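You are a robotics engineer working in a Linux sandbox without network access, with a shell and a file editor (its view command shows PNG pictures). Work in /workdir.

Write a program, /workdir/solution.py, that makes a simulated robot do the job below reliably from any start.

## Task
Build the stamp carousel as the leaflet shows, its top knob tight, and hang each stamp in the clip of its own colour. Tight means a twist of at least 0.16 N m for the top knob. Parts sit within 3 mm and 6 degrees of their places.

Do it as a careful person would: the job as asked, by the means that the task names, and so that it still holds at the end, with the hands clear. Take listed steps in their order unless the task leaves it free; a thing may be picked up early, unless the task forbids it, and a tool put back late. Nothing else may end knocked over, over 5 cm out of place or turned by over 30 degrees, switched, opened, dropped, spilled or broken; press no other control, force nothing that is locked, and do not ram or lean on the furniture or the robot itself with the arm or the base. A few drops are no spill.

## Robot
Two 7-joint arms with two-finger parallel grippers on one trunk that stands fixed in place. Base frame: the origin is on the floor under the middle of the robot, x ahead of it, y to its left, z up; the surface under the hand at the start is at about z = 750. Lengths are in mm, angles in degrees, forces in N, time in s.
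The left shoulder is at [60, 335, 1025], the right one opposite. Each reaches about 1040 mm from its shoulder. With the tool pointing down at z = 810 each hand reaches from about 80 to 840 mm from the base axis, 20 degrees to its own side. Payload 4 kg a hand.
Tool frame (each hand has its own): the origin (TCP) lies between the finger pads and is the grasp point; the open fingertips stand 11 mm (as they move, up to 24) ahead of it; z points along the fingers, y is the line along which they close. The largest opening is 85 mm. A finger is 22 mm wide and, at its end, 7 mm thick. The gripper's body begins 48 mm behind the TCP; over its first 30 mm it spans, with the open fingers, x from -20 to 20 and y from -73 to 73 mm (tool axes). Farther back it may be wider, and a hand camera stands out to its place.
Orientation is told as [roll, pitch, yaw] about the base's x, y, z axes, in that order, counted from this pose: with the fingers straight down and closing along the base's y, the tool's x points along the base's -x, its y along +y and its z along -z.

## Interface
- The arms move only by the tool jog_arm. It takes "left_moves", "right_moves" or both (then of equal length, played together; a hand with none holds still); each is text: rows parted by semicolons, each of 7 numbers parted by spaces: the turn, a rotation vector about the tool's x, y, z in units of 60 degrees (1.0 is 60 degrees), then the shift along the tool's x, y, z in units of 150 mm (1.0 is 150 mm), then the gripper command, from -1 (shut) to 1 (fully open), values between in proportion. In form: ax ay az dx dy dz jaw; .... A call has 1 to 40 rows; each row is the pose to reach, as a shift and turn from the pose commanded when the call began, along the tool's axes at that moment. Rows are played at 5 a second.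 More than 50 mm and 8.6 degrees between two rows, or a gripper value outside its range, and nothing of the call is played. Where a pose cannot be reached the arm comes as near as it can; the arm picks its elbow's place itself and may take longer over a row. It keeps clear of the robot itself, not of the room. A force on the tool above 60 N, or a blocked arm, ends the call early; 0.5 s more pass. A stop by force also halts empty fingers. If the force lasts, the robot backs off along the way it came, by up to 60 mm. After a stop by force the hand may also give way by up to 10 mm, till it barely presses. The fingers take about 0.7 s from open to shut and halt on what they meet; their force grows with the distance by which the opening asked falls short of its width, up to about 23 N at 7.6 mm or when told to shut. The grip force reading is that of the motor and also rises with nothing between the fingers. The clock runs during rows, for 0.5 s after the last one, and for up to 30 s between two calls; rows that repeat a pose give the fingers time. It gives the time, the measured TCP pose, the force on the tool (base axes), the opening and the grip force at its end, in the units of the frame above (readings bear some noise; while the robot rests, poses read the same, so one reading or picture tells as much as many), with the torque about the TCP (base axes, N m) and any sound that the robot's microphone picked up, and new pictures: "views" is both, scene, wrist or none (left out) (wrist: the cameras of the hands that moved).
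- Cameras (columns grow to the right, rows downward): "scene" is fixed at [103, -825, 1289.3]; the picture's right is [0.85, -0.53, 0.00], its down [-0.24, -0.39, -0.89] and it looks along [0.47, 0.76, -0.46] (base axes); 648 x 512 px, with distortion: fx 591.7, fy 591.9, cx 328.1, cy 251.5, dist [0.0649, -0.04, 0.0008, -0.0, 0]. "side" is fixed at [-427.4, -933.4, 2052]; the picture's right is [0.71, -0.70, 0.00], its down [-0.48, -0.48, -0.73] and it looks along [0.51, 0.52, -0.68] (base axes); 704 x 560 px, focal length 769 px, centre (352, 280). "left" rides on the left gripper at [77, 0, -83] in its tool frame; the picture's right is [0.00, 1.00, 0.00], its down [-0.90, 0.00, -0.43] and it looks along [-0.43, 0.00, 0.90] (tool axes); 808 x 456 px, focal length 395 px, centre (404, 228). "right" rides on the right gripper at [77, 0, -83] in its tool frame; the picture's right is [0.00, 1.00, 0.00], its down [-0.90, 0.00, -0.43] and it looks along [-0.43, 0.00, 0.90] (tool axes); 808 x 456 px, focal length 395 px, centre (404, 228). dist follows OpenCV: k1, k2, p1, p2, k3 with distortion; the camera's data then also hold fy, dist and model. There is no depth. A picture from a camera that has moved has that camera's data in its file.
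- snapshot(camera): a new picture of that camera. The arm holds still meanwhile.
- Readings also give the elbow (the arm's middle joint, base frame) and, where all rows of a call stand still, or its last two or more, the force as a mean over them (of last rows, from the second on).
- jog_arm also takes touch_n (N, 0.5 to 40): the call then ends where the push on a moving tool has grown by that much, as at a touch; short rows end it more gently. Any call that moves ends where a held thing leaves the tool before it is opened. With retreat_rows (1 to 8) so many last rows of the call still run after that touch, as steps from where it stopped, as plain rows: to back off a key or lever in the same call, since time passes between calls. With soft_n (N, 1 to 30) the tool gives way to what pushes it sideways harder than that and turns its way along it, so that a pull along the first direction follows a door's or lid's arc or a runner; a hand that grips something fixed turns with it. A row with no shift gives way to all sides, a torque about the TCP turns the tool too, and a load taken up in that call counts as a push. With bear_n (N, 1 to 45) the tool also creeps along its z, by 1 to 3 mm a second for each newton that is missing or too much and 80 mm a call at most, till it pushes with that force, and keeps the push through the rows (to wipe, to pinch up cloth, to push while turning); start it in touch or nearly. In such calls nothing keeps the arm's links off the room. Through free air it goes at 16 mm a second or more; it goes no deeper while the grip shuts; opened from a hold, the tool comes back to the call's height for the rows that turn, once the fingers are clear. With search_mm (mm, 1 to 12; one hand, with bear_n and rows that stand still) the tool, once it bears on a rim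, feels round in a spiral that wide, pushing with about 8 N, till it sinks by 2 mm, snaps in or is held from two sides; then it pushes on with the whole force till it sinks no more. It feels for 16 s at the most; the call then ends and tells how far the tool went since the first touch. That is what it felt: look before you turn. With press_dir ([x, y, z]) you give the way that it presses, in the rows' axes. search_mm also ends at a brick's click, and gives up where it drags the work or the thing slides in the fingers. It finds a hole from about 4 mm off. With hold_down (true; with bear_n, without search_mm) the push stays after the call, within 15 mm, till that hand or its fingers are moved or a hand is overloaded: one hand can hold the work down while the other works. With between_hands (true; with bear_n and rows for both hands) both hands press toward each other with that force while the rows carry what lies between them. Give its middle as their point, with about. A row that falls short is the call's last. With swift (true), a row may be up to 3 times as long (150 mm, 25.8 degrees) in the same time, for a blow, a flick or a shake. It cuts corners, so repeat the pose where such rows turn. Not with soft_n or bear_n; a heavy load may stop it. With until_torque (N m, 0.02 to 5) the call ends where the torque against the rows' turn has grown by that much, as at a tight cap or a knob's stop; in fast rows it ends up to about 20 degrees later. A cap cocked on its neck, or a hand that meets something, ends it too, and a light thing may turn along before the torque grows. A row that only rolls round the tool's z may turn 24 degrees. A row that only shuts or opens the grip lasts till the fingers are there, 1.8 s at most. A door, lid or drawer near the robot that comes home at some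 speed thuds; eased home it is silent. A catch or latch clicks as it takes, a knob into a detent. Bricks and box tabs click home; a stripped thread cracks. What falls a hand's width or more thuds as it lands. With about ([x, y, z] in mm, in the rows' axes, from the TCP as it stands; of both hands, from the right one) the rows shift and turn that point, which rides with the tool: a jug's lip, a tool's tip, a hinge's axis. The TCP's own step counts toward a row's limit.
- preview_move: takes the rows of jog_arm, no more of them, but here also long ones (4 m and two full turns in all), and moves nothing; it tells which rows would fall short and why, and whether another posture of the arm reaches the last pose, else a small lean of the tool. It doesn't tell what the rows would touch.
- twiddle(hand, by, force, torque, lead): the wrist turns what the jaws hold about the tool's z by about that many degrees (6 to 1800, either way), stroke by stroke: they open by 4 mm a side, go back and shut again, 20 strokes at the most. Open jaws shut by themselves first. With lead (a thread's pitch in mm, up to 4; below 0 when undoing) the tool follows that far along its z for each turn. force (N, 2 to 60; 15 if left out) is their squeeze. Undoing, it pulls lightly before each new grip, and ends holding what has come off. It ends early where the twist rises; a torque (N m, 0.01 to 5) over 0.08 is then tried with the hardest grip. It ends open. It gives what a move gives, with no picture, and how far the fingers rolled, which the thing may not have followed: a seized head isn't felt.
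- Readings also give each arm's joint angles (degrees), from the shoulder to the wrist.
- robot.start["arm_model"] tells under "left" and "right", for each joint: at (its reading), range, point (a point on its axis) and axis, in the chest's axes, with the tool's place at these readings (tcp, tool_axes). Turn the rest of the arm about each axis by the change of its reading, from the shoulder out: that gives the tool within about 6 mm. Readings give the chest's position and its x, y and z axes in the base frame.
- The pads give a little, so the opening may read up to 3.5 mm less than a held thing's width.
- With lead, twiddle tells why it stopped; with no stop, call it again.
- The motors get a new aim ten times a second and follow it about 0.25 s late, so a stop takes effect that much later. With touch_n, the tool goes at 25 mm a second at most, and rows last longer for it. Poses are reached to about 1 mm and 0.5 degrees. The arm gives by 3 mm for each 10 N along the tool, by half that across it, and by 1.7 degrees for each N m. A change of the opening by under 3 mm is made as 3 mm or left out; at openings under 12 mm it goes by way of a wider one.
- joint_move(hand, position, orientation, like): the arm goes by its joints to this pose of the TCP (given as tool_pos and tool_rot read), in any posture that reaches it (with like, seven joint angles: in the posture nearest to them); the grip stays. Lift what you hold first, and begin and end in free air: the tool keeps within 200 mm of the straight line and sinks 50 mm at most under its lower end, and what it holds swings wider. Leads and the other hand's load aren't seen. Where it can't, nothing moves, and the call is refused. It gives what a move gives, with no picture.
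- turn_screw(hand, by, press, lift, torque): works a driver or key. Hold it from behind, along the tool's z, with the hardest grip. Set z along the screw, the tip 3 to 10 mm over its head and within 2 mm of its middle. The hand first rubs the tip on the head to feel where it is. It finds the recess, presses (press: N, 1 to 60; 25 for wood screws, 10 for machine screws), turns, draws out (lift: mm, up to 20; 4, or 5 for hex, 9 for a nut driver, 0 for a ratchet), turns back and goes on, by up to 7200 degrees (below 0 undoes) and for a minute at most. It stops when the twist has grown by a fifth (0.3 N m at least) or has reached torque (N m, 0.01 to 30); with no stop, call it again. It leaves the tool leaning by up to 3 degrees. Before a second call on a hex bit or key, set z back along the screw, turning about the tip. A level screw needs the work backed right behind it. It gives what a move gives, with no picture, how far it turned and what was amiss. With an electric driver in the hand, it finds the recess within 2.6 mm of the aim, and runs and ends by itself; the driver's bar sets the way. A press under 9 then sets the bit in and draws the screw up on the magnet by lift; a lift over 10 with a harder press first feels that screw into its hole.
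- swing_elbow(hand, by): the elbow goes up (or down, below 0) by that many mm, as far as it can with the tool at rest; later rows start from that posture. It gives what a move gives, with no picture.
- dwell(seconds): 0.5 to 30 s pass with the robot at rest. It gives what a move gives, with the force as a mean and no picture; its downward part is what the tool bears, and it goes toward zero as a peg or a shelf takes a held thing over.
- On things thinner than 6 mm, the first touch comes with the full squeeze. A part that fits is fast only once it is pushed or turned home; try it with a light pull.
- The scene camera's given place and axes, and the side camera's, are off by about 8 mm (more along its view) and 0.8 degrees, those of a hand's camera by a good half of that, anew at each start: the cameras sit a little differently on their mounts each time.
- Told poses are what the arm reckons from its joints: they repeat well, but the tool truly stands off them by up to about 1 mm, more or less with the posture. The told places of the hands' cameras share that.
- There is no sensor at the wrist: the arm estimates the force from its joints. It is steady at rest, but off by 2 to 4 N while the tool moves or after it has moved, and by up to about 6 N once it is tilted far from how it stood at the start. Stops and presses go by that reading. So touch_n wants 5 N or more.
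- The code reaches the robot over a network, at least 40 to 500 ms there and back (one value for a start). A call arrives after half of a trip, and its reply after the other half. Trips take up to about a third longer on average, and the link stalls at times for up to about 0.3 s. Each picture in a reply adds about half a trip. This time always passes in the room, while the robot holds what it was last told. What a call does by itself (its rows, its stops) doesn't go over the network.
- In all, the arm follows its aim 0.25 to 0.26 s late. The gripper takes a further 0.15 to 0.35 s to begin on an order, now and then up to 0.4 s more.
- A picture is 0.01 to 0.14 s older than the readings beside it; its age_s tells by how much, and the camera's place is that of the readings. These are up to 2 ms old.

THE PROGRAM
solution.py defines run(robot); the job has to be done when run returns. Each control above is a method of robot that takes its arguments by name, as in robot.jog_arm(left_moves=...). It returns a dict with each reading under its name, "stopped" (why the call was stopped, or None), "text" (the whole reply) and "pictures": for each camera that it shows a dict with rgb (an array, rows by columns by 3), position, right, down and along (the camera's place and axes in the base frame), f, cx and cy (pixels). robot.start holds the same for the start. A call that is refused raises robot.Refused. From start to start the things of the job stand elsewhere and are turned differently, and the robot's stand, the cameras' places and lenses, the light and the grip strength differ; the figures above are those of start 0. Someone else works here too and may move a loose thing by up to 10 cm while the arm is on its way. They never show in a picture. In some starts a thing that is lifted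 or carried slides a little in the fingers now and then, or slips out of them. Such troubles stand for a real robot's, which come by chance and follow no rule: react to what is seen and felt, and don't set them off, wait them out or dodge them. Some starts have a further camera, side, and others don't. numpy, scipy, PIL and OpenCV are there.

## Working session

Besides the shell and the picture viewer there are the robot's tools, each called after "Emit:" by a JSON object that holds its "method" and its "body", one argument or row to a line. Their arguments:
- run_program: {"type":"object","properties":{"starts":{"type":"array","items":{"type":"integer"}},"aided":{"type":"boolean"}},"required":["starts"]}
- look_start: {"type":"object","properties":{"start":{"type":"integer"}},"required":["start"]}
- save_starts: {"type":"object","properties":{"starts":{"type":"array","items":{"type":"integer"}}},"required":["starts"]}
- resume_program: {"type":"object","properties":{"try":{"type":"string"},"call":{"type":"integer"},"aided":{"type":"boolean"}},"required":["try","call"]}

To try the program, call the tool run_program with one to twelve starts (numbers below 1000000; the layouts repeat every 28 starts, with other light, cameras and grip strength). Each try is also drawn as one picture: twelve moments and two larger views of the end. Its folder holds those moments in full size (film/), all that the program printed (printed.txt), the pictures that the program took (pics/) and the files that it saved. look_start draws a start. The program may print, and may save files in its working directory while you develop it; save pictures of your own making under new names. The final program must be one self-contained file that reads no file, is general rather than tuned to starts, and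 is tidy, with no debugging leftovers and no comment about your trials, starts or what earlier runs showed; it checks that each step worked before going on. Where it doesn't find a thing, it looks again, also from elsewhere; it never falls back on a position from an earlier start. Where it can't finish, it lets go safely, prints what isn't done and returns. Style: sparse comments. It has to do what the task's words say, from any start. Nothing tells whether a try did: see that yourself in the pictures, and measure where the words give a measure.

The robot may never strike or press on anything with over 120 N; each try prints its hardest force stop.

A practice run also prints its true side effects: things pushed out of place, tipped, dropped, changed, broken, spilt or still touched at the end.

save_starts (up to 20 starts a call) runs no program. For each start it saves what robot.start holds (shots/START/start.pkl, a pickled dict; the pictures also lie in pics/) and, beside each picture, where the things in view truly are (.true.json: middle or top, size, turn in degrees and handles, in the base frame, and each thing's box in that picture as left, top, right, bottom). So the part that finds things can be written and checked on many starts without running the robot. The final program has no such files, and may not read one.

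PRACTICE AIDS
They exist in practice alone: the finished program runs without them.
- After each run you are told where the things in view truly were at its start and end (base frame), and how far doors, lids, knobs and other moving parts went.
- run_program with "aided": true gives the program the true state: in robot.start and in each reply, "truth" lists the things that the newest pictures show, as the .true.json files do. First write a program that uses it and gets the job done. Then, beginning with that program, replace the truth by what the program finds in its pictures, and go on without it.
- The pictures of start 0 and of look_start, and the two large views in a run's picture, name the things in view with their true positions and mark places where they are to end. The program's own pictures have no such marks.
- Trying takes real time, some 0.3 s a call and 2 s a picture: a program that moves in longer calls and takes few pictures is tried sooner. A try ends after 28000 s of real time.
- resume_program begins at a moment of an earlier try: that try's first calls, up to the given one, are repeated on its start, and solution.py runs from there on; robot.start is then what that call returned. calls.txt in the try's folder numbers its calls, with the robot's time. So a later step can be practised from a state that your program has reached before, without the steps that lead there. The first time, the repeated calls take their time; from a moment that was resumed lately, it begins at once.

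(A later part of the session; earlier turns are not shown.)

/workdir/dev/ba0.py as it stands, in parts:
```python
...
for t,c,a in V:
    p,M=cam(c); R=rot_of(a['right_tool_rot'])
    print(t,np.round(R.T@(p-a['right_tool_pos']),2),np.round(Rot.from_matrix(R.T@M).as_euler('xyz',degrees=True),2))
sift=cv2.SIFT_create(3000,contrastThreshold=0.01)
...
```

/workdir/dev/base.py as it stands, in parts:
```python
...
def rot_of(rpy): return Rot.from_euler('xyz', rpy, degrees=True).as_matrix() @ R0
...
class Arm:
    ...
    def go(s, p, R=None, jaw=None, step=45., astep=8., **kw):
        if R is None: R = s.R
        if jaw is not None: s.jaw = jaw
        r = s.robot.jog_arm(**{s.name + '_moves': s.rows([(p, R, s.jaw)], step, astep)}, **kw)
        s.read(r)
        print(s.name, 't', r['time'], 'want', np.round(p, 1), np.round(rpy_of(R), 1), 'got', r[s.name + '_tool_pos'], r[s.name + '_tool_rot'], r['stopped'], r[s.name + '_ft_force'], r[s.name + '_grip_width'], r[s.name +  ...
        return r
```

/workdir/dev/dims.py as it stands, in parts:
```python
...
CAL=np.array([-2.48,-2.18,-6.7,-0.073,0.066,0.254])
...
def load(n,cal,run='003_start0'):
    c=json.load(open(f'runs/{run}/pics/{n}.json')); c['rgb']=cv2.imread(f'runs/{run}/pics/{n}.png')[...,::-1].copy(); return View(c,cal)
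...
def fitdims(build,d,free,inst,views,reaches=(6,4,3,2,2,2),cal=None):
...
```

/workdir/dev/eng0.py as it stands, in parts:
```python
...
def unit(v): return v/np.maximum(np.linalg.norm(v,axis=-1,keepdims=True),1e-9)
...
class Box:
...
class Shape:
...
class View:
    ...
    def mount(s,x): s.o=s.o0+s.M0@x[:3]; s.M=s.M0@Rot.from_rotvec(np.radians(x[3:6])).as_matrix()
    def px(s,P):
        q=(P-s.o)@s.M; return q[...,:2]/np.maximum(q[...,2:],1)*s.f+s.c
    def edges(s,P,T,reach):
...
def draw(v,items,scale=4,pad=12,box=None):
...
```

View /workdir/tmp/a.png

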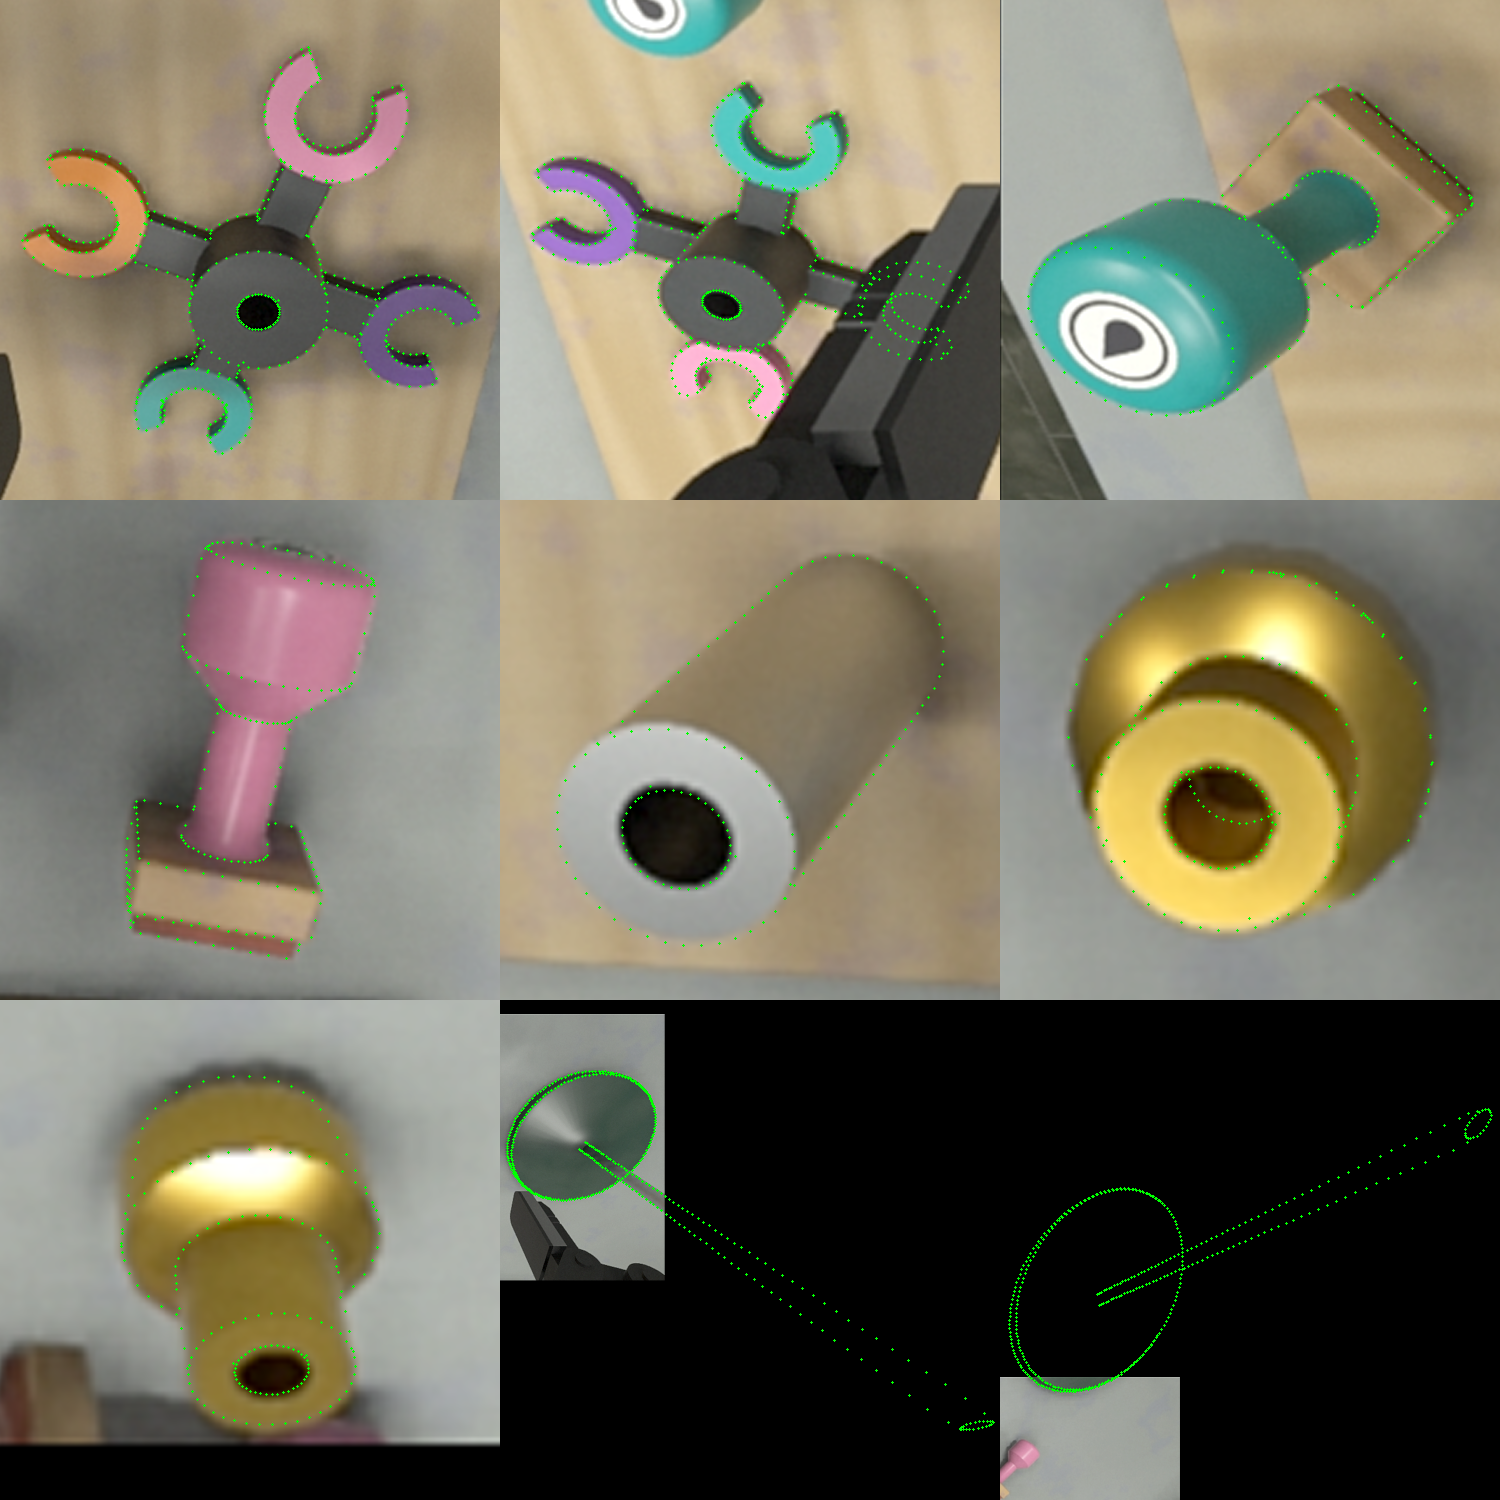

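```bash
cd /workdir; cat > dev/fing.py <<'EOF'
import sys; sys.path.insert(0,'dev')
from dims import *
from base import rot_of
MT=Rot.from_euler('xyz',[-25.48,0,90],degrees=True).as_matrix(); OT=np.array([77,0,-82.7])
def toolview(c,cal):
    v=View(dict(c,right=MT[:,0],down=MT[:,1],along=MT[:,2],position=OT),cal); v.ok[:]=True; return v
def tip(w): return 11-44+math.sqrt(57.5**2-(w/2-5.5)**2)
if __name__=='__main__':
    print(MT)
    out=[]
    for t,h,r,a in L:
        if t!='jaw': continue
        w=a['right_grip_width']; v=toolview(r['pictures'][h],CAL)
        sh=Shape(*[Box(11,3.5,tip(w)-37.5,tip(w),'k',(0,s*(w/2+3.5))) for s in(1,-1)])
        u=v.px(np.array([0,w/2,5]))
        v.rgb=(255*(v.rgb/255.)**.6).astype(np.uint8)
        out.append(draw(v,[(sh,np.zeros(3),np.eye(3))],6,box=(u+[20,0],100)))
    cv2.imwrite('tmp/a.png',np.vstack([np.hstack(out[:3]),np.hstack(out[3:])]))
EOF
python3 dev/fing.py
```

```text
[[ 1.66533454e-16 -9.02735506e-01 -4.30196009e-01]
 [ 1.00000000e+00  1.66533454e-16  8.32667268e-17]
 [-2.77555756e-17 -4.30196009e-01  9.02735506e-01]]
```

View /workdir/tmp/a.png

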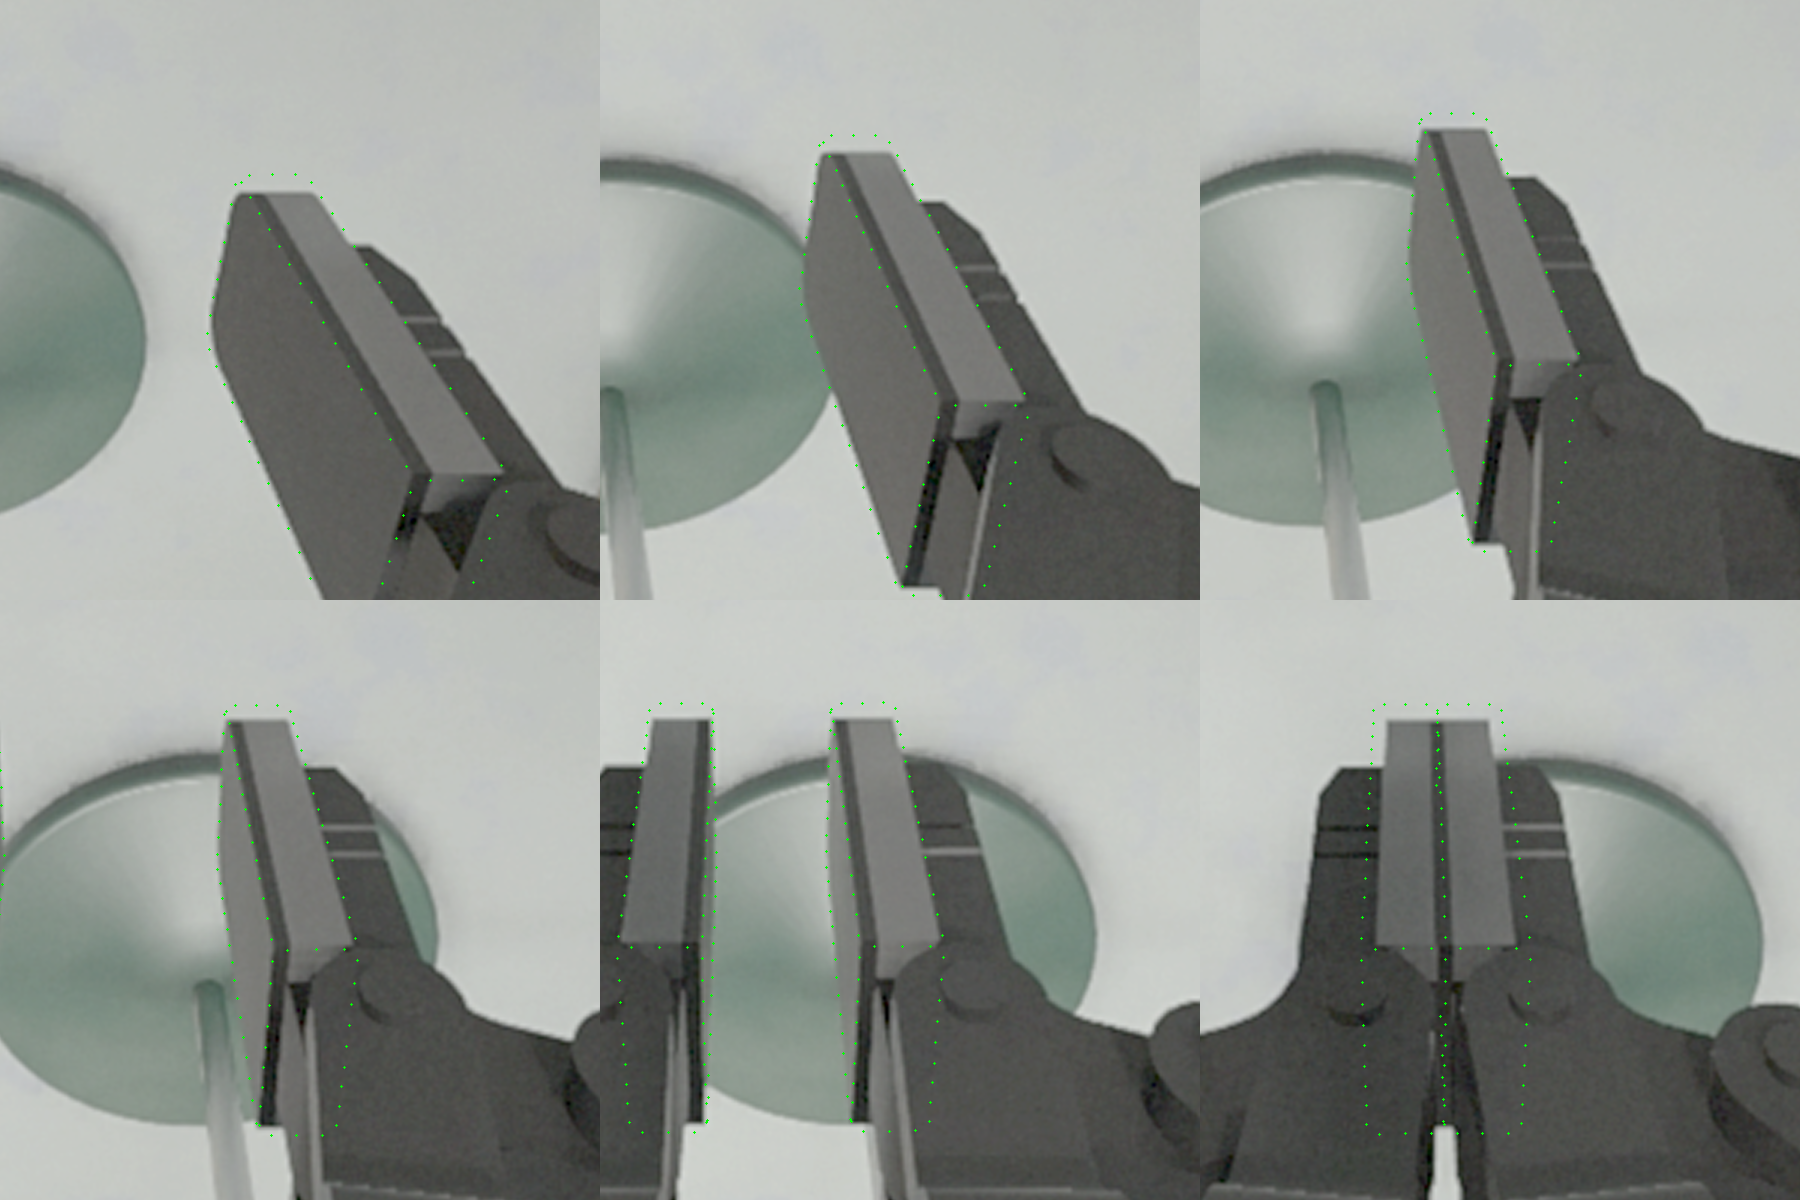

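```bash
cd /workdir; cat > dev/fing2.py <<'EOF'
import sys; sys.path.insert(0,'dev')
from fing import *
J=[(a['right_grip_width'],toolview(r['pictures'][h],CAL)) for t,h,r,a in L if t in('jaw','cal','knob')]
def segs(d,w):
    S=[]
    for s in(1,-1):
        zt=tip(w)+d[0]; zb=tip(w)-37.5+d[1]; yi=w/2+d[2]; yo=w/2+d[3]; xt=d[4]; xb=d[5]; k=d[6]
        c=lambda x,y,z:np.array([x,s*(y+k*(z-zt)/37.5),z])
        S+=[(c(xt,yi,zt),c(xt,yo,zt)),(c(xt,yo,zt),c(xt+(xb-xt)*.2,yo,zt+(zb-zt)*.2)),(c(xt,yi,zt),c(-xt,yi,zt)),(c(-xt,yi,zt),c(-xb,yi,zb))]
    t=np.linspace(.12,.88,12)[:,None]
    return np.vstack([a+(b-a)*t for a,b in S]),np.vstack([np.tile(unit(b-a),(12,1)) for a,b in S])
d=np.array([0,0,0,6.6,9.5,11,0.])
for reach in (6,4,3,2,2):
    obs=[(w,v,*v.edges(*segs(d,w),reach)) for w,v in J if w>20]
    f=lambda d:np.concatenate([((v.px(segs(d,w)[0])-u)*n).sum(1)*k for w,v,u,n,k in obs]+[[d[1]]])
    s=least_squares(f,d,loss='cauchy',f_scale=reach/5); d=s.x; print(d.round(2),np.median(abs(s.fun[s.fun!=0])))
for w,v,u,n,k in obs: print(w,np.median((((v.px(segs(d,w)[0])-u)*n).sum(1)).reshape(8,12),1).round(2))
EOF
python3 dev/fing2.py
cat dev/base.py > solution.py; cat >> solution.py <<'EOF'
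LOG=[]
def run(robot):
    L, R = Arm(robot, 'left'), Arm(robot, 'right')
    def shot(A, p, rpy, jaw=None, tag='', cam=None):
        if p is not None: A.go(p, rot_of(rpy), jaw=jaw)
        r = robot.snapshot(camera=cam or A.name)
        LOG.append((tag, cam or A.name, {k: v for k, v in r.items()}, A.r))
    R.go([430, -400, 1050], rot_of([0, 0, 0]))
    for yaw in (0, -90, -180):
        shot(L, [490, 260, 900], [0, 0, yaw], tag='L')
    for yaw in (-180, -90, 0):
        shot(L, [656, 271, 830], [0, 0, yaw], tag='L')
    L.go([656, 271, 900], rot_of([0, 0, 0]))
    shot(L, [420, 200, 880], [0, 0, 0], tag='L')
    shot(L, [350, 190, 850], [0, 0, -60], tag='L')
    shot(L, [340, 190, 840], [0, 0, -150], tag='L')
    L.go([400, 200, 1000], rot_of([0, 0, -90]))
    shot(L, [430, 230, 1000], [0, 0, -90], tag='L')
    L.go([430, 300, 1050], rot_of([0, 0, 0]))
    R.go([430, -53, 1000], rot_of([0, 0, 0]))
    shot(R, [540, -53, 950], [0, -20, 0], tag='foot')
    shot(R, [500, -53, 900], [0, -30, 0], tag='foot')
    shot(R, [500, -53, 810], [0, -40, 0], tag='foot')
    R.go([480, -53, 1000], rot_of([0, 0, 0]))
    for yaw in (0, -90, -180):
        shot(R, [591, -53, 960], [0, 0, yaw], tag='foot')
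    shot(R, [450, -150, 950], [0, 0, -90], tag='x')
    # gripper seen by the other hand
    L.go([450, 150, 1000], rot_of([0, 0, -90]))
    R.go([450, -150, 950], rot_of([0, 0, 0]), jaw=-0.2)
    shot(L, [450, 80, 1040], [-55, 0, 0], tag='grip') if False else None
    Rl = Rot.from_euler('x', -60, degrees=True).as_matrix() @ rot_of([0, 0, -90])
    L.go([450, 80, 1080], Rl); shot(L, None, None, tag='grip')
    R.go([450, -150, 950], rot_of([0, 0, -90]), jaw=-0.2); shot(R, None, None, tag='grip', cam='left')
    pickle.dump(LOG, open('log.pkl', 'wb'))
EOF
```

```text
[-8.300e-01  1.000e-02 -3.000e-01  7.290e+00  9.590e+00  1.244e+01
 -1.150e+00] 0.32091180565553096
[-8.00e-01  1.00e-02 -2.80e-01  7.53e+00  9.58e+00  1.14e+01 -7.10e-01] 0.2648677599706972
[-0.79  0.   -0.28  7.55  9.57 11.25 -0.64] 0.24848799536275895
[-0.73  0.   -0.27  7.6   9.53 11.14 -0.55] 0.24103835577778543
[-0.71  0.   -0.26  7.62  9.51 11.13 -0.53] 0.2345435939997168
85.1 [0.25 0.07 0.25 0.46 0.16 0.16 0.17 0.56]
85.1 [0.18 0.02 0.3  0.29 0.17 0.1  0.02 0.17]
85.1 [ 0.26 -0.1   0.24  0.32  0.22  0.38  0.03 -0.33]
85.1 [ 0.29 -0.04  0.24  0.72  0.14  0.2   0.06 -0.21]
85.1 [ 0.21 -0.36  0.3   1.06  0.07  0.64 -0.05  0.49]
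85.1 [0.26 0.03 0.17 0.24 0.13 0.07 0.12 0.26]
85.1 [0.21 0.02 0.3  0.41 0.2  0.15 0.11 0.29]
85.1 [0.25 0.07 0.31 0.36 0.16 0.12 0.09 0.5 ]
64.0 [ 0.25  0.64 -0.31  0.03  0.3  -0.6   0.83  0.71]
42.0 [-0.07  1.25 -0.47  0.06  0.12 -1.33  1.06  0.79]
25.3 [-0.11  2.23 -0.22  0.57  0.03 -2.35  0.86  0.12]
```

Emit:
{"method": "run_program", "body": {
  "starts": [0],
  "aided": true
}}

```text
start 0: the program ran to its end; ended at 58 s after 46 calls; force stops 0; side effects: none; picture: runs/005_start0/film.png
truly, at the start (base frame, mm): carousel foot middle [591.0, -53.0, 834.0], turned -104.0 degrees; spindle sleeve middle [358.0, 211.0, 776.0], turned -99.0 degrees; large clip wheel middle [656.0, 271.0, 765.0], turned -111.0 degrees; red handled stamp middle [403.0, 318.0, 788.0], turned -106.0 degrees; yellow handled stamp middle [466.0, 284.0, 788.0], turned -93.0 degrees; green handled stamp middle [339.0, 191.0, 763.0], turned 57.0 degrees; blue handled stamp middle [513.0, 262.0, 788.0], turned 92.0 degrees; spindle sleeve middle [602.0, -256.0, 784.0], turned 86.0 degrees; small clip wheel middle [487.0, -371.0, 766.0], turned -22.0 degrees; pink handled stamp middle [615.0, -180.0, 762.0], turned 169.0 degrees; orange handled stamp middle [383.0, -220.0, 783.0], turned 172.0 degrees; teal handled stamp middle [393.0, -339.0, 783.0], turned 130.0 degrees; purple handled stamp middle [431.0, -196.0, 775.0], turned -89.0 degrees; top knob middle [566.0, -176.0, 765.0], turned -19.0 degrees; large stamp board middle [508.0, 241.0, 754.0], turned -87.0 degrees; small stamp board middle [503.0, -324.0, 754.0], turned -94.0 degrees
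truly, at the end (base frame, mm): carousel foot middle [591.0, -53.0, 834.0], turned -104.0 degrees; spindle sleeve middle [358.0, 211.0, 776.0], turned -99.0 degrees; large clip wheel middle [656.0, 271.0, 765.0], turned -111.0 degrees; red handled stamp middle [403.0, 318.0, 788.0], turned -106.0 degrees; yellow handled stamp middle [466.0, 284.0, 788.0], turned -93.0 degrees; green handled stamp middle [339.0, 191.0, 763.0], turned 57.0 degrees; blue handled stamp middle [513.0, 262.0, 788.0], turned 92.0 degrees; spindle sleeve middle [602.0, -256.0, 784.0], turned 86.0 degrees; small clip wheel middle [487.0, -371.0, 766.0], turned -22.0 degrees; pink handled stamp middle [615.0, -180.0, 762.0], turned 169.0 degrees; orange handled stamp middle [383.0, -220.0, 783.0], turned 172.0 degrees; teal handled stamp middle [393.0, -339.0, 783.0], turned 130.0 degrees; purple handled stamp middle [431.0, -196.0, 775.0], turned -89.0 degrees; top knob middle [566.0, -176.0, 765.0], turned -19.0 degrees; small stamp board middle [503.0, -324.0, 754.0], turned -94.0 degrees; large stamp board middle [508.0, 241.0, 754.0], turned -87.0 degrees
.2] 85.1 [-20.3, 72.2, -124.4, 102.0, 62.4, 117.4, 175.3]
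left t 25.5 want [ 430  300 1050] [0. 0. 0.] got [419.7, 255.2, 1030.1] [0.3, 0.0, -35.9] stopped in row 9 (left hand): the arm was blocked (upper arm on something outside); the commanded pose is now the measured one [0.8, 0.5, -0.7] 85.1 [-37.0, 55.0, -110.3, 97.8, 52.0, 101.9, 144.6]
right t 27.6 want [ 430  -53 1000] [0. 0. 0.] got [430.3, -52.9, 998.7] [-0.2, 0.1, -0.1] None [-0.2, -0.6, 0.2] 85.1 [5.9, 32.0, -50.9, 84.5, 25.2, 75.7, 121.0]
right t 28.9 want [540 -53 950] [  0. -20.   0.] got [539.6, -52.8, 950.6] [0.0, -19.8, 0.1] None [-0.3, 0.1, -0.2] 85.1 [10.3, 33.7, -41.4, 91.4, 44.6, 54.9, 112.0]
right t 30.3 want [500 -53 900] [  0. -30.   0.] got [500.4, -52.6, 900.3] [0.0, -30.2, 0.0] None [1.3, -0.9, -0.7] 85.1 [29.8, 28.2, -19.8, 111.0, 60.8, 35.3, 85.1]
right t 32.1 want [500 -53 810] [  0. -40.   0.] got [500.0, -53.0, 809.1] [-0.1, -40.0, 0.1] None [-0.5, -0.3, 1.1] 85.1 [39.8, 41.4, -12.7, 121.5, 107.3, 38.5, 31.4]
right t 35.2 want [ 480  -53 1000] [0. 0. 0.] got [479.4, -54.0, 1000.7] [0.3, 0.0, 0.0] None [-2.1, -0.6, -0.8] 85.1 [4.7, 37.8, -52.9, 76.2, 29.6, 80.0, 123.4]
right t 36.4 want [591 -53 960] [0. 0. 0.] got [591.6, -52.5, 959.7] [0.0, 0.2, 0.2] None [-1.7, 0.1, -1.1] 85.1 [9.3, 51.4, -47.7, 55.5, 35.3, 85.5, 133.2]
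right t 39.5 want [591 -53 960] [  0.   0. -90.] got [590.9, -52.8, 960.8] [0.0, -0.1, -90.5] None [-1.2, -0.4, 0.0] 85.1 [15.9, 46.6, -27.8, 56.4, 20.2, 81.2, 50.4]
right t 42.6 want [591 -53 960] [   0.    0. -180.] got [590.9, -53.2, 960.0] [0.0, 0.3, -179.9] None [-2.4, 0.3, 0.1] 85.1 [23.6, 43.9, -9.0, 57.5, 6.5, 78.7, -31.3]
right t 46.4 want [ 450 -150  950] [  0.   0. -90.] got [450.5, -150.8, 949.8] [0.1, 0.0, -90.1] None [-0.7, 0.0, -1.2] 85.1 [0.4, 26.0, -34.9, 97.0, 16.6, 62.2, 49.5]
left t 48.5 want [ 450  150 1000] [  0.   0. -90.] got [446.5, 161.7, 1001.3] [0.0, 0.0, -84.4] None [0.2, 0.6, 0.3] 85.1 [-13.6, 71.9, -119.9, 92.2, 68.3, 117.4, 175.5]
right t 51.6 want [ 450 -150  950] [0. 0. 0.] got [450.1, -149.4, 949.6] [0.0, 0.1, 0.5] None [0.0, -0.3, 0.9] 34.0 [-12.4, 33.9, -58.1, 96.5, 30.8, 67.3, 126.8]
left t 53.8 want [ 450   80 1080] [ -0. -60. -90.] got [448.6, 83.1, 1078.6] [0.0, -58.0, -89.2] None [0.7, 0.8, 2.0] 85.1 [-2.3, 103.2, -175.4, 107.6, 87.4, 117.4, 175.1]
right t 57.7 want [ 450 -150  950] [  0.   0. -90.] got [449.9, -149.9, 950.0] [-0.2, 0.0, -90.0] None [-0.8, 0.5, -0.2] 34.0 [1.0, 26.0, -33.9, 96.8, 15.9, 62.4, 50.3]
```

```bash
cd /workdir; cut -c1-330 runs/005_start0/printed.txt | head -14; python3 -c "
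import cv2,numpy as np,pickle
L=pickle.load(open('runs/005_start0/log.pkl','rb'))
for t,h,r,a in L[:10]: print(a['left_elbow'], a.get(\"left joints allow a turn about the tool's z of\"))
ims=[cv2.rotate(r['pictures'][h]['rgb'],cv2.ROTATE_180)[...,::-1] for t,h,r,_ in L]
g=lambda im:(255*(im/255.)**0.6).astype(np.uint8)
cv2.imwrite('tmp/b.png',np.vstack([np.hstack(ims[10:12]),np.hstack([ims[12],ims[13]]),g(np.hstack(ims[-2:]))]))
"
```

```text
right t 1.9 want [ 430 -400 1050] [0. 0. 0.] got [430.0, -401.0, 1050.3] [0.1, -0.1, 0.0] None [-1.3, 1.5, -0.6] 85.1 [-54.0, 17.3, -56.4, 93.5, 14.6, 77.0, 175.5]
left t 3.3 want [490 260 900] [0. 0. 0.] got [489.8, 260.1, 899.7] [0.0, 0.1, 0.0] None [0.5, 0.4, -0.4] 85.1 [-4.5, 28.0, -19.5, 100.8, 11.2, 53.1, 160.4]
left t 5.8 want [490 260 900] [  0.   0. -90.] got [491.4, 260.5, 902.9] [0.5, -0.5, -58.9] stopped in row 9 (left hand): the arm was blocked; the commanded pose is now the measured one [-0.9, -0.8, -1.5] 85.1 [-34.4, 59.2, -87.6, 100.0, 60.3, 82.4, 175.9]
left t 7.7 want [490 260 900] [   0.    0. -180.] got [491.5, 245.2, 908.5] [1.1, -0.2, -61.6] stopped in row 2 (left hand): the arm was blocked; the commanded pose is now the measured one [0.9, 1.0, -1.4] 85.1 [-31.9, 61.2, -90.8, 99.3, 62.6, 86.1, 174.8]
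left t 9.2 want [656 271 830] [   0.    0. -180.] got [505.3, 247.6, 901.9] [1.0, -0.3, -71.4] None [0.1, 1.0, -0.3] 85.1 [-24.3, 85.9, -118.4, 97.5, 82.5, 117.3, 175.5]
left t 10.1 want [656 271 830] [  0.   0. -90.] got [505.2, 247.8, 900.8] [1.1, -0.2, -71.4] None [-0.4, 1.0, -0.3] 85.1 [-24.3, 85.9, -118.3, 97.6, 82.6, 117.2, 175.4]
left t 12.6 want [656 271 830] [0. 0. 0.] got [656.1, 270.0, 830.4] [0.2, 0.2, 0.2] None [-1.5, -0.5, -1.8] 85.1 [-21.5, 81.0, -93.4, 66.7, 83.0, 97.0, 133.9]
left t 14.0 want [656 271 900] [0. 0. 0.] got [656.0, 271.1, 901.1] [0.1, -0.4, -0.4] None [1.2, -1.0, -0.7] 85.1 [-20.6, 75.3, -96.4, 62.7, 79.9, 102.0, 136.4]
left t 15.9 want [420 200 880] [0. 0. 0.] got [419.4, 199.2, 880.5] [-0.1, 0.0, 0.2] None [-0.6, -0.2, -0.9] 85.1 [-26.3, 68.4, -98.5, 111.3, 66.9, 89.6, 93.3]
left t 18.3 want [350 190 850] [  0.   0. -60.] got [350.1, 190.5, 849.9] [-0.2, -0.3, -60.1] None [1.4, 2.1, -0.9] 85.1 [-21.9, 76.4, -105.0, 124.2, 70.4, 93.9, 135.3]
left t 20.7 want [340 190 840] [   0.    0. -150.] got [341.9, 189.1, 843.7] [0.0, 0.2, -111.9] None [0.1, 0.5, 0.2] 85.1 [-12.4, 93.6, -121.4, 125.9, 73.4, 117.4, 175.3]
left t 22.2 want [ 400  200 1000] [  0.   0. -90.] got [400.5, 200.0, 1000.5] [0.0, -0.1, -90.0] None [-0.6, -0.4, -1.2] 85.1 [-20.2, 70.7, -123.0, 102.2, 61.4, 115.5, 175.5]
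left t 23.0 want [ 430  230 1000] [  0.   0. -90.] got [405.4, 206.9, 999.5] [0.0, -0.2, -89.5] None [-1.4, -0.2, -1.2] 85.1 [-20.3, 72.2, -124.4, 102.0, 62.4, 117.4, 175.3]
left t 25.5 want [ 430  300 1050] [0. 0. 0.] got [419.7, 255.2, 1030.1] [0.3, 0.0, -35.9] stopped in row 9 (left hand): the arm was blocked (upper arm on something outside); the commanded pose is now the measured one [0.8, 0.5, -0.7] 85.1 [-37.0, 55.0, -110.3, 97.8, 52.0, 101.9, 144.6]
[255.2, 350.9, 1397.0] [60.0, -360.0]
[349.0, 542.1, 1246.0] [0.0, -360.0]
[364.0, 533.0, 1233.0] [10.0, -360.0]
[436.0, 516.0, 1060.9] [0.0, -360.0]
[436.0, 516.0, 1060.9] [0.0, -360.0]
[441.0, 492.8, 1097.0] [40.0, -360.0]
[402.8, 514.1, 1184.9] [90.0, -360.0]
[432.8, 495.0, 1129.8] [50.0, -360.0]
[467.0, 435.0, 1004.0] [0.0, -360.0]
[428.9, 482.9, 1158.0] [0.0, -360.0]
```

View /workdir/tmp/b.png

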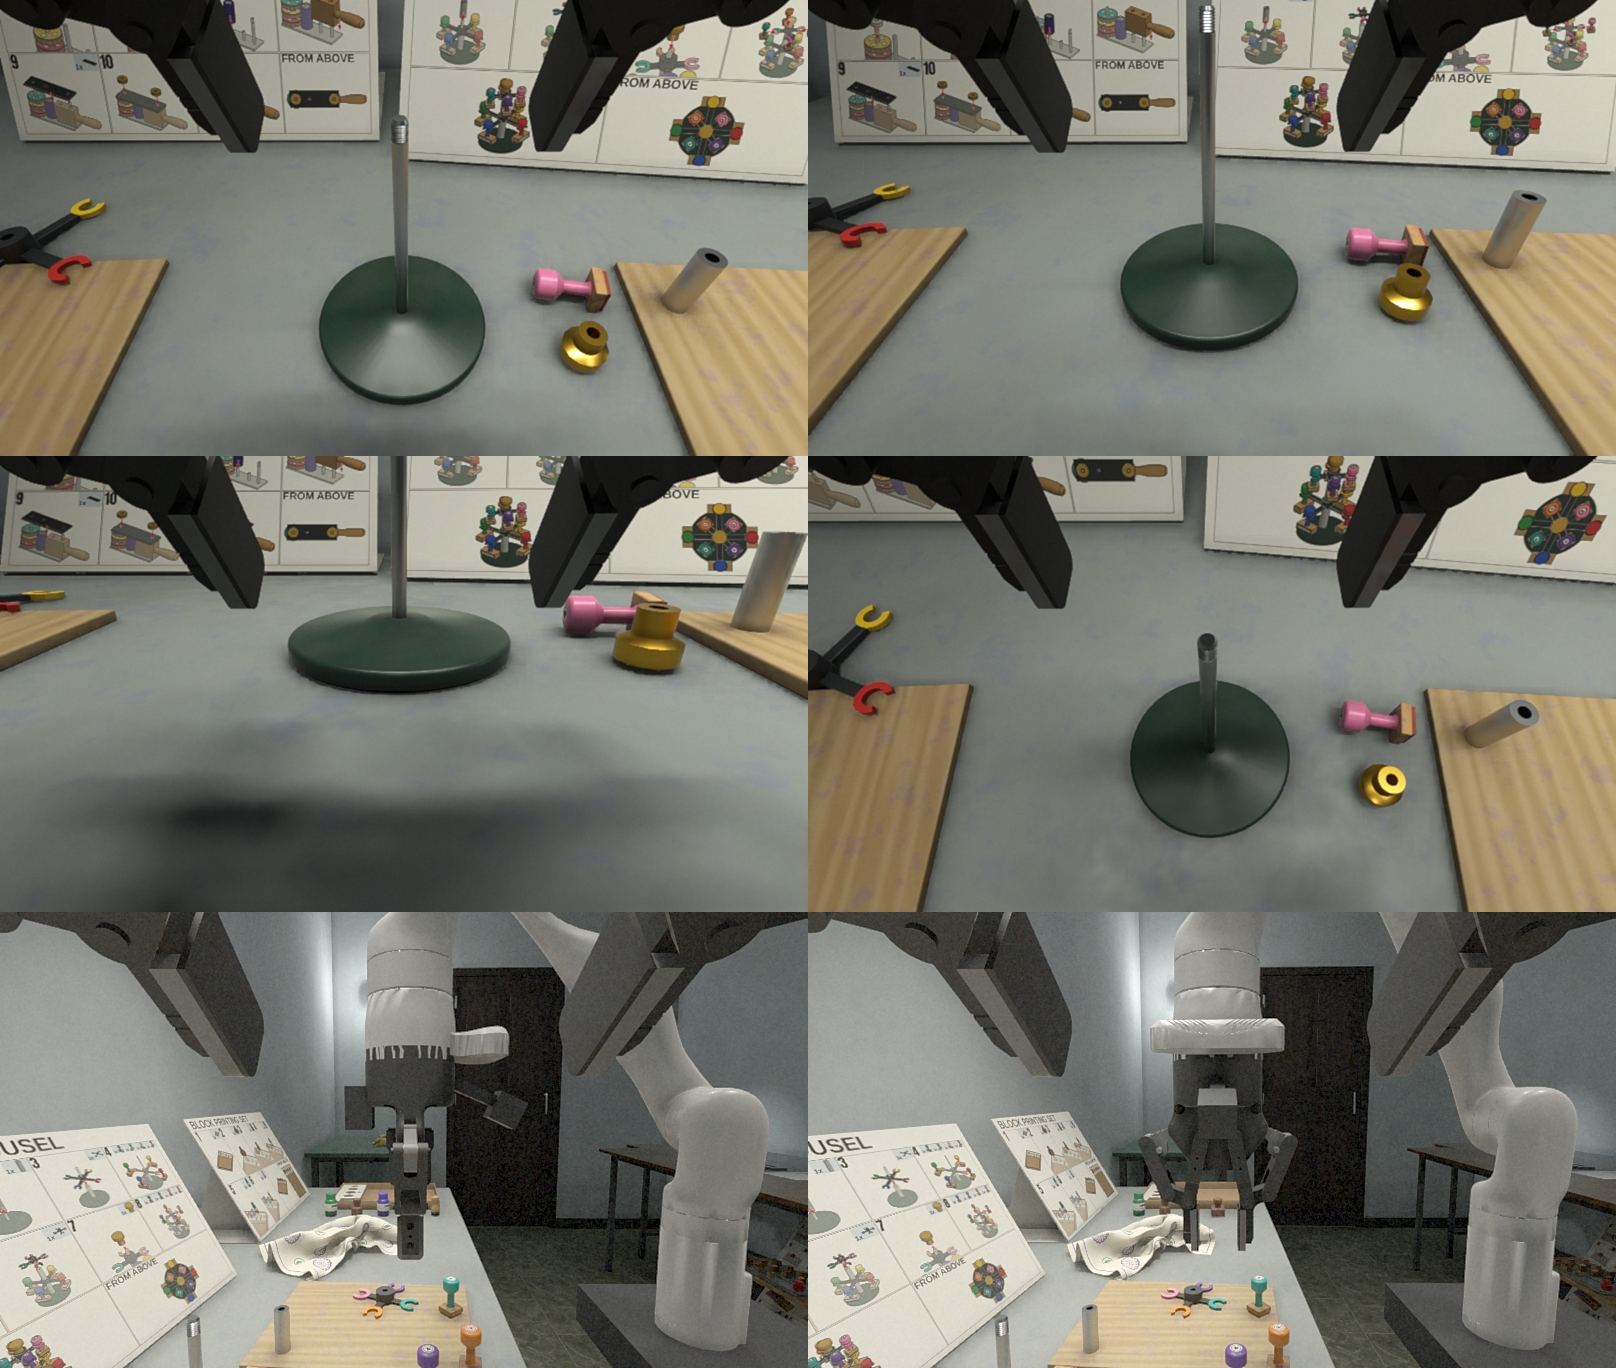

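```bash
cd /workdir; cat > dev/dims2.py <<'EOF'
import sys; sys.path.insert(0,'dev')
from fing import *
from base import rot_of
L5=pickle.load(open('runs/005_start0/log.pkl','rb'))
def segs(w):
    S=[]
    for s in(1,-1):
        zt=tip(w)-0.7; zb=tip(w)-37.5; yi=w/2-.25; yo=w/2+7.6; xt=9.5; xb=11.1
        c=lambda x,y,z:np.array([x,s*(y-0.5*(z-zt)/37.5),z])
        S+=[(c(xt,yi,zt),c(xt,yo,zt)),(c(xt,yo,zt),c(xt+(xb-xt)*.2,yo,zt+(zb-zt)*.2)),(c(xt,yi,zt),c(-xt,yi,zt)),(c(-xt,yi,zt),c(-xb,yi,zb))]
    t=np.linspace(.12,.88,12)[:,None]
    return np.vstack([a+(b-a)*t for a,b in S]),np.vstack([np.tile(unit(b-a),(12,1)) for a,b in S])
TV=[toolview(r['pictures'][h],np.zeros(6)) for t,h,r,a in L5[:10]]
P,T=segs(85.1); cal=np.zeros(6)
for reach in (20,12,6,3,2):
    obs=[(v,*v.edges(P,T,reach)) for v in TV]
    def f(x):
        for v in TV: v.mount(x)
        return np.concatenate([((v.px(P)-u)*n).sum(1)*k for v,u,n,k in obs]+[x[3:]*5])
    cal=least_squares(f,cal,loss='cauchy',f_scale=reach/4).x; f(cal)
print('left pads',cal.round(2))
VL=[View(r['pictures'][h],cal) for t,h,r,a in L5[:10]]+[load(n+'_left',cal) for n in('016','018','019','020')]
out=[]
d=dict(hole=4.25,hub=14,h=17,R=64,ro=14,ri=8,w=5,a0=0,a1=5,c0=0,c1=5,mouth=45)
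Rw=Rot.from_euler('y',5,degrees=True).as_matrix()@Z(-111)
sh,I,_=fitdims(wheel,d,[],[(np.array([656,271,765])-Rw[:,2]*8.5,Rw,ALL)],VL,(8,6,4))
sh,I,_=fitdims(wheel,d,['R','ro','ri','mouth','hub','hole','h','w','c1'],[(I[0][0],I[0][1],ALL)],VL,(3,2,2)); out+=[draw(VL[5],[(sh,*I[0][:2])],5)]
d=dict(rx=22,ry=9.3,z1=3,bx=23.5,by=10.5,z2=16,col=6.5,z3=18.5,n=5,z4=39,z5=45.5,r=12.5,z6=57,rt=10,H=60)
Rp=Z(57-90-90+0)@Rot.from_euler('x',-92,degrees=True).as_matrix()
Rp=Z(57)@Rot.from_euler('x',-92,degrees=True).as_matrix()
inst=[([403,318,758],Z(-106),FLAT),([466,284,758],Z(-93),FLAT),([513,262,758],Z(92),FLAT),(np.array([339,191,763])-Rp[:,2]*30,Rp,ALL)]
sh,I,c2=fitdims(stamp,d,[],inst,VL,(8,5,3),cal=cal)
sh,I,c2=fitdims(stamp,d,['rx','ry','z1','bx','by','z2','n','z4','z5','r','z6','rt'],[(p,R,m) for p,R,m in I],VL,(3,2,2),cal=c2)
out+=[draw(VL[k],[(sh,*I[j][:2])],5) for k,j in((7,3),(8,3),(11,2),(12,0))]
VF=[View(r['pictures'][h],CAL) for t,h,r,a in L5 if t=='foot']
d=dict(R=60,z1=8,R2=58.5,z2=9.5,z3=15,r=3.8,z4=165,rt=2.8,H=167.5); sh,I,_=fitdims(foot,d,list(d),[([592,-52.5,750],Z(0),FLAT)],VF,(3,2,2))
out+=[draw(VF[2],[(sh,*I[0][:2])],5,box=(VF[2].px(np.array([592,-52.5,760])),130))]+[draw(v,[(sh,*I[0][:2])],5,box=(v.px(np.array([592,-52.5,910])),30)) for v in (VF[0],VF[3])]
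d=dict(hd=10,ri=4,n=9,z1=12,r=14.8,z2=16,z3=26,rt=12,H=29); sh,I,_=fitdims(knob,d,['n','z1','r','z2'],[([566.7,-176,779],np.diag([1,-1,-1.]),[1,1,1,0,0,0])],VF,(3,2,2)); out+=[draw(VF[2],[(sh,*I[0][:2])],5)]
cv2.imwrite('tmp/a.png',np.vstack([np.hstack(out[i:i+3]) for i in(0,3,6)]))
out=[]
for t,h,r,a in L5[-2:]:
    v=View(r['pictures'][h],c2); R=rot_of(a['right_tool_rot']); p=np.array(a['right_tool_pos']); e=0 if not out else 1
    U,W=np.meshgrid(np.arange(-120,120,.3),np.arange(-230,40,.3)); u=v.px(p+U[...,None]*R[:,e]+W[...,None]*R[:,2]).astype(np.float32)
    im=(255*(cv2.remap(v.rgb,u[...,0],u[...,1],cv2.INTER_CUBIC)/255.)**.55).astype(np.uint8).copy()
    for a_ in range(-120,120,10):
        for b_ in range(-230,40,10): cv2.circle(im,(int((a_+120)/.3),int((b_+230)/.3)),3 if a_%50==0 and b_%50==0 else 1,(255,0,0) if a_==0 or b_==0 else (0,255,255),-1)
    out.append(im[...,::-1])
cv2.imwrite('tmp/b.png',np.hstack(out))
EOF
python3 dev/dims2.py
```

```text
left pads [ 2.51  2.49  7.24 -0.76 -0.08  0.16]
{'hole': 4.25, 'hub': 14.0, 'h': 17.0, 'R': 64.0, 'ro': 14.0, 'ri': 8.0, 'w': 5.0, 'a0': 0.0, 'a1': 5.0, 'c0': 0.0, 'c1': 5.0, 'mouth': 45.0} rms 0.67 None
   [655.91 270.33 756.91] [  -4.7   -2.3 -111.1]
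{'hole': 4.26, 'hub': 13.97, 'h': 17.19, 'R': 63.32, 'ro': 13.75, 'ri': 7.83, 'w': 5.31, 'a0': 0.0, 'a1': 5.0, 'c0': 0.0, 'c1': 4.91, 'mouth': 46.3} rms 0.54 None
   [655.28 270.45 757.76] [  -4.2   -2.3 -111. ]
{'rx': 22.0, 'ry': 9.3, 'z1': 3.0, 'bx': 23.5, 'by': 10.5, 'z2': 16.0, 'col': 6.5, 'z3': 18.5, 'n': 5.0, 'z4': 39.0, 'z5': 45.5, 'r': 12.5, 'z6': 57.0, 'rt': 10.0, 'H': 60.0} rms 0.47 [ 2.23876881  4.13824146  5.94215981 -0.21498862  0.02360379  0.3120375 ]
   [403.02 318.68 758.  ] [   0.     0.  -106.4]
   [466.1  283.42 758.  ] [  0.    0.  -93.6]
   [513.31 261.72 758.  ] [ 0.   0.  91.5]
   [363.59 174.84 763.73] [-92.   -8.6  57. ]
{'rx': 22.27, 'ry': 9.03, 'z1': 3.24, 'bx': 23.13, 'by': 10.16, 'z2': 15.76, 'col': 6.5, 'z3': 18.5, 'n': 5.08, 'z4': 38.06, 'z5': 45.48, 'r': 12.45, 'z6': 55.98, 'rt': 10.45, 'H': 60.0} rms 0.38 [ 2.28791822e+00  4.16259159e+00  6.28944392e+00 -1.88012573e-01
  2.61185797e-03  3.02268969e-01]
   [403.22 318.44 758.  ] [   0.    0. -106.]
   [466.06 283.32 758.  ] [  0.    0.  -93.4]
   [513.21 261.71 758.  ] [ 0.   0.  91.2]
   [363.56 174.86 763.71] [-91.9  -7.7  56.8]
{'R': 59.53, 'z1': 9.17, 'R2': 59.42, 'z2': 9.49, 'z3': 14.89, 'r': 3.74, 'z4': 165.02, 'rt': 3.01, 'H': 167.56} rms 0.33 None
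   [591.6  -52.68 750.  ] [0.  0.  0.6]
{'hd': 10.0, 'ri': 4.0, 'n': 8.96, 'z1': 13.16, 'r': 14.49, 'z2': 16.48, 'z3': 26.0, 'rt': 12.0, 'H': 29.0} rms 0.26 None
   [ 566.64 -175.92  779.11] [180.   0.   0.]
```

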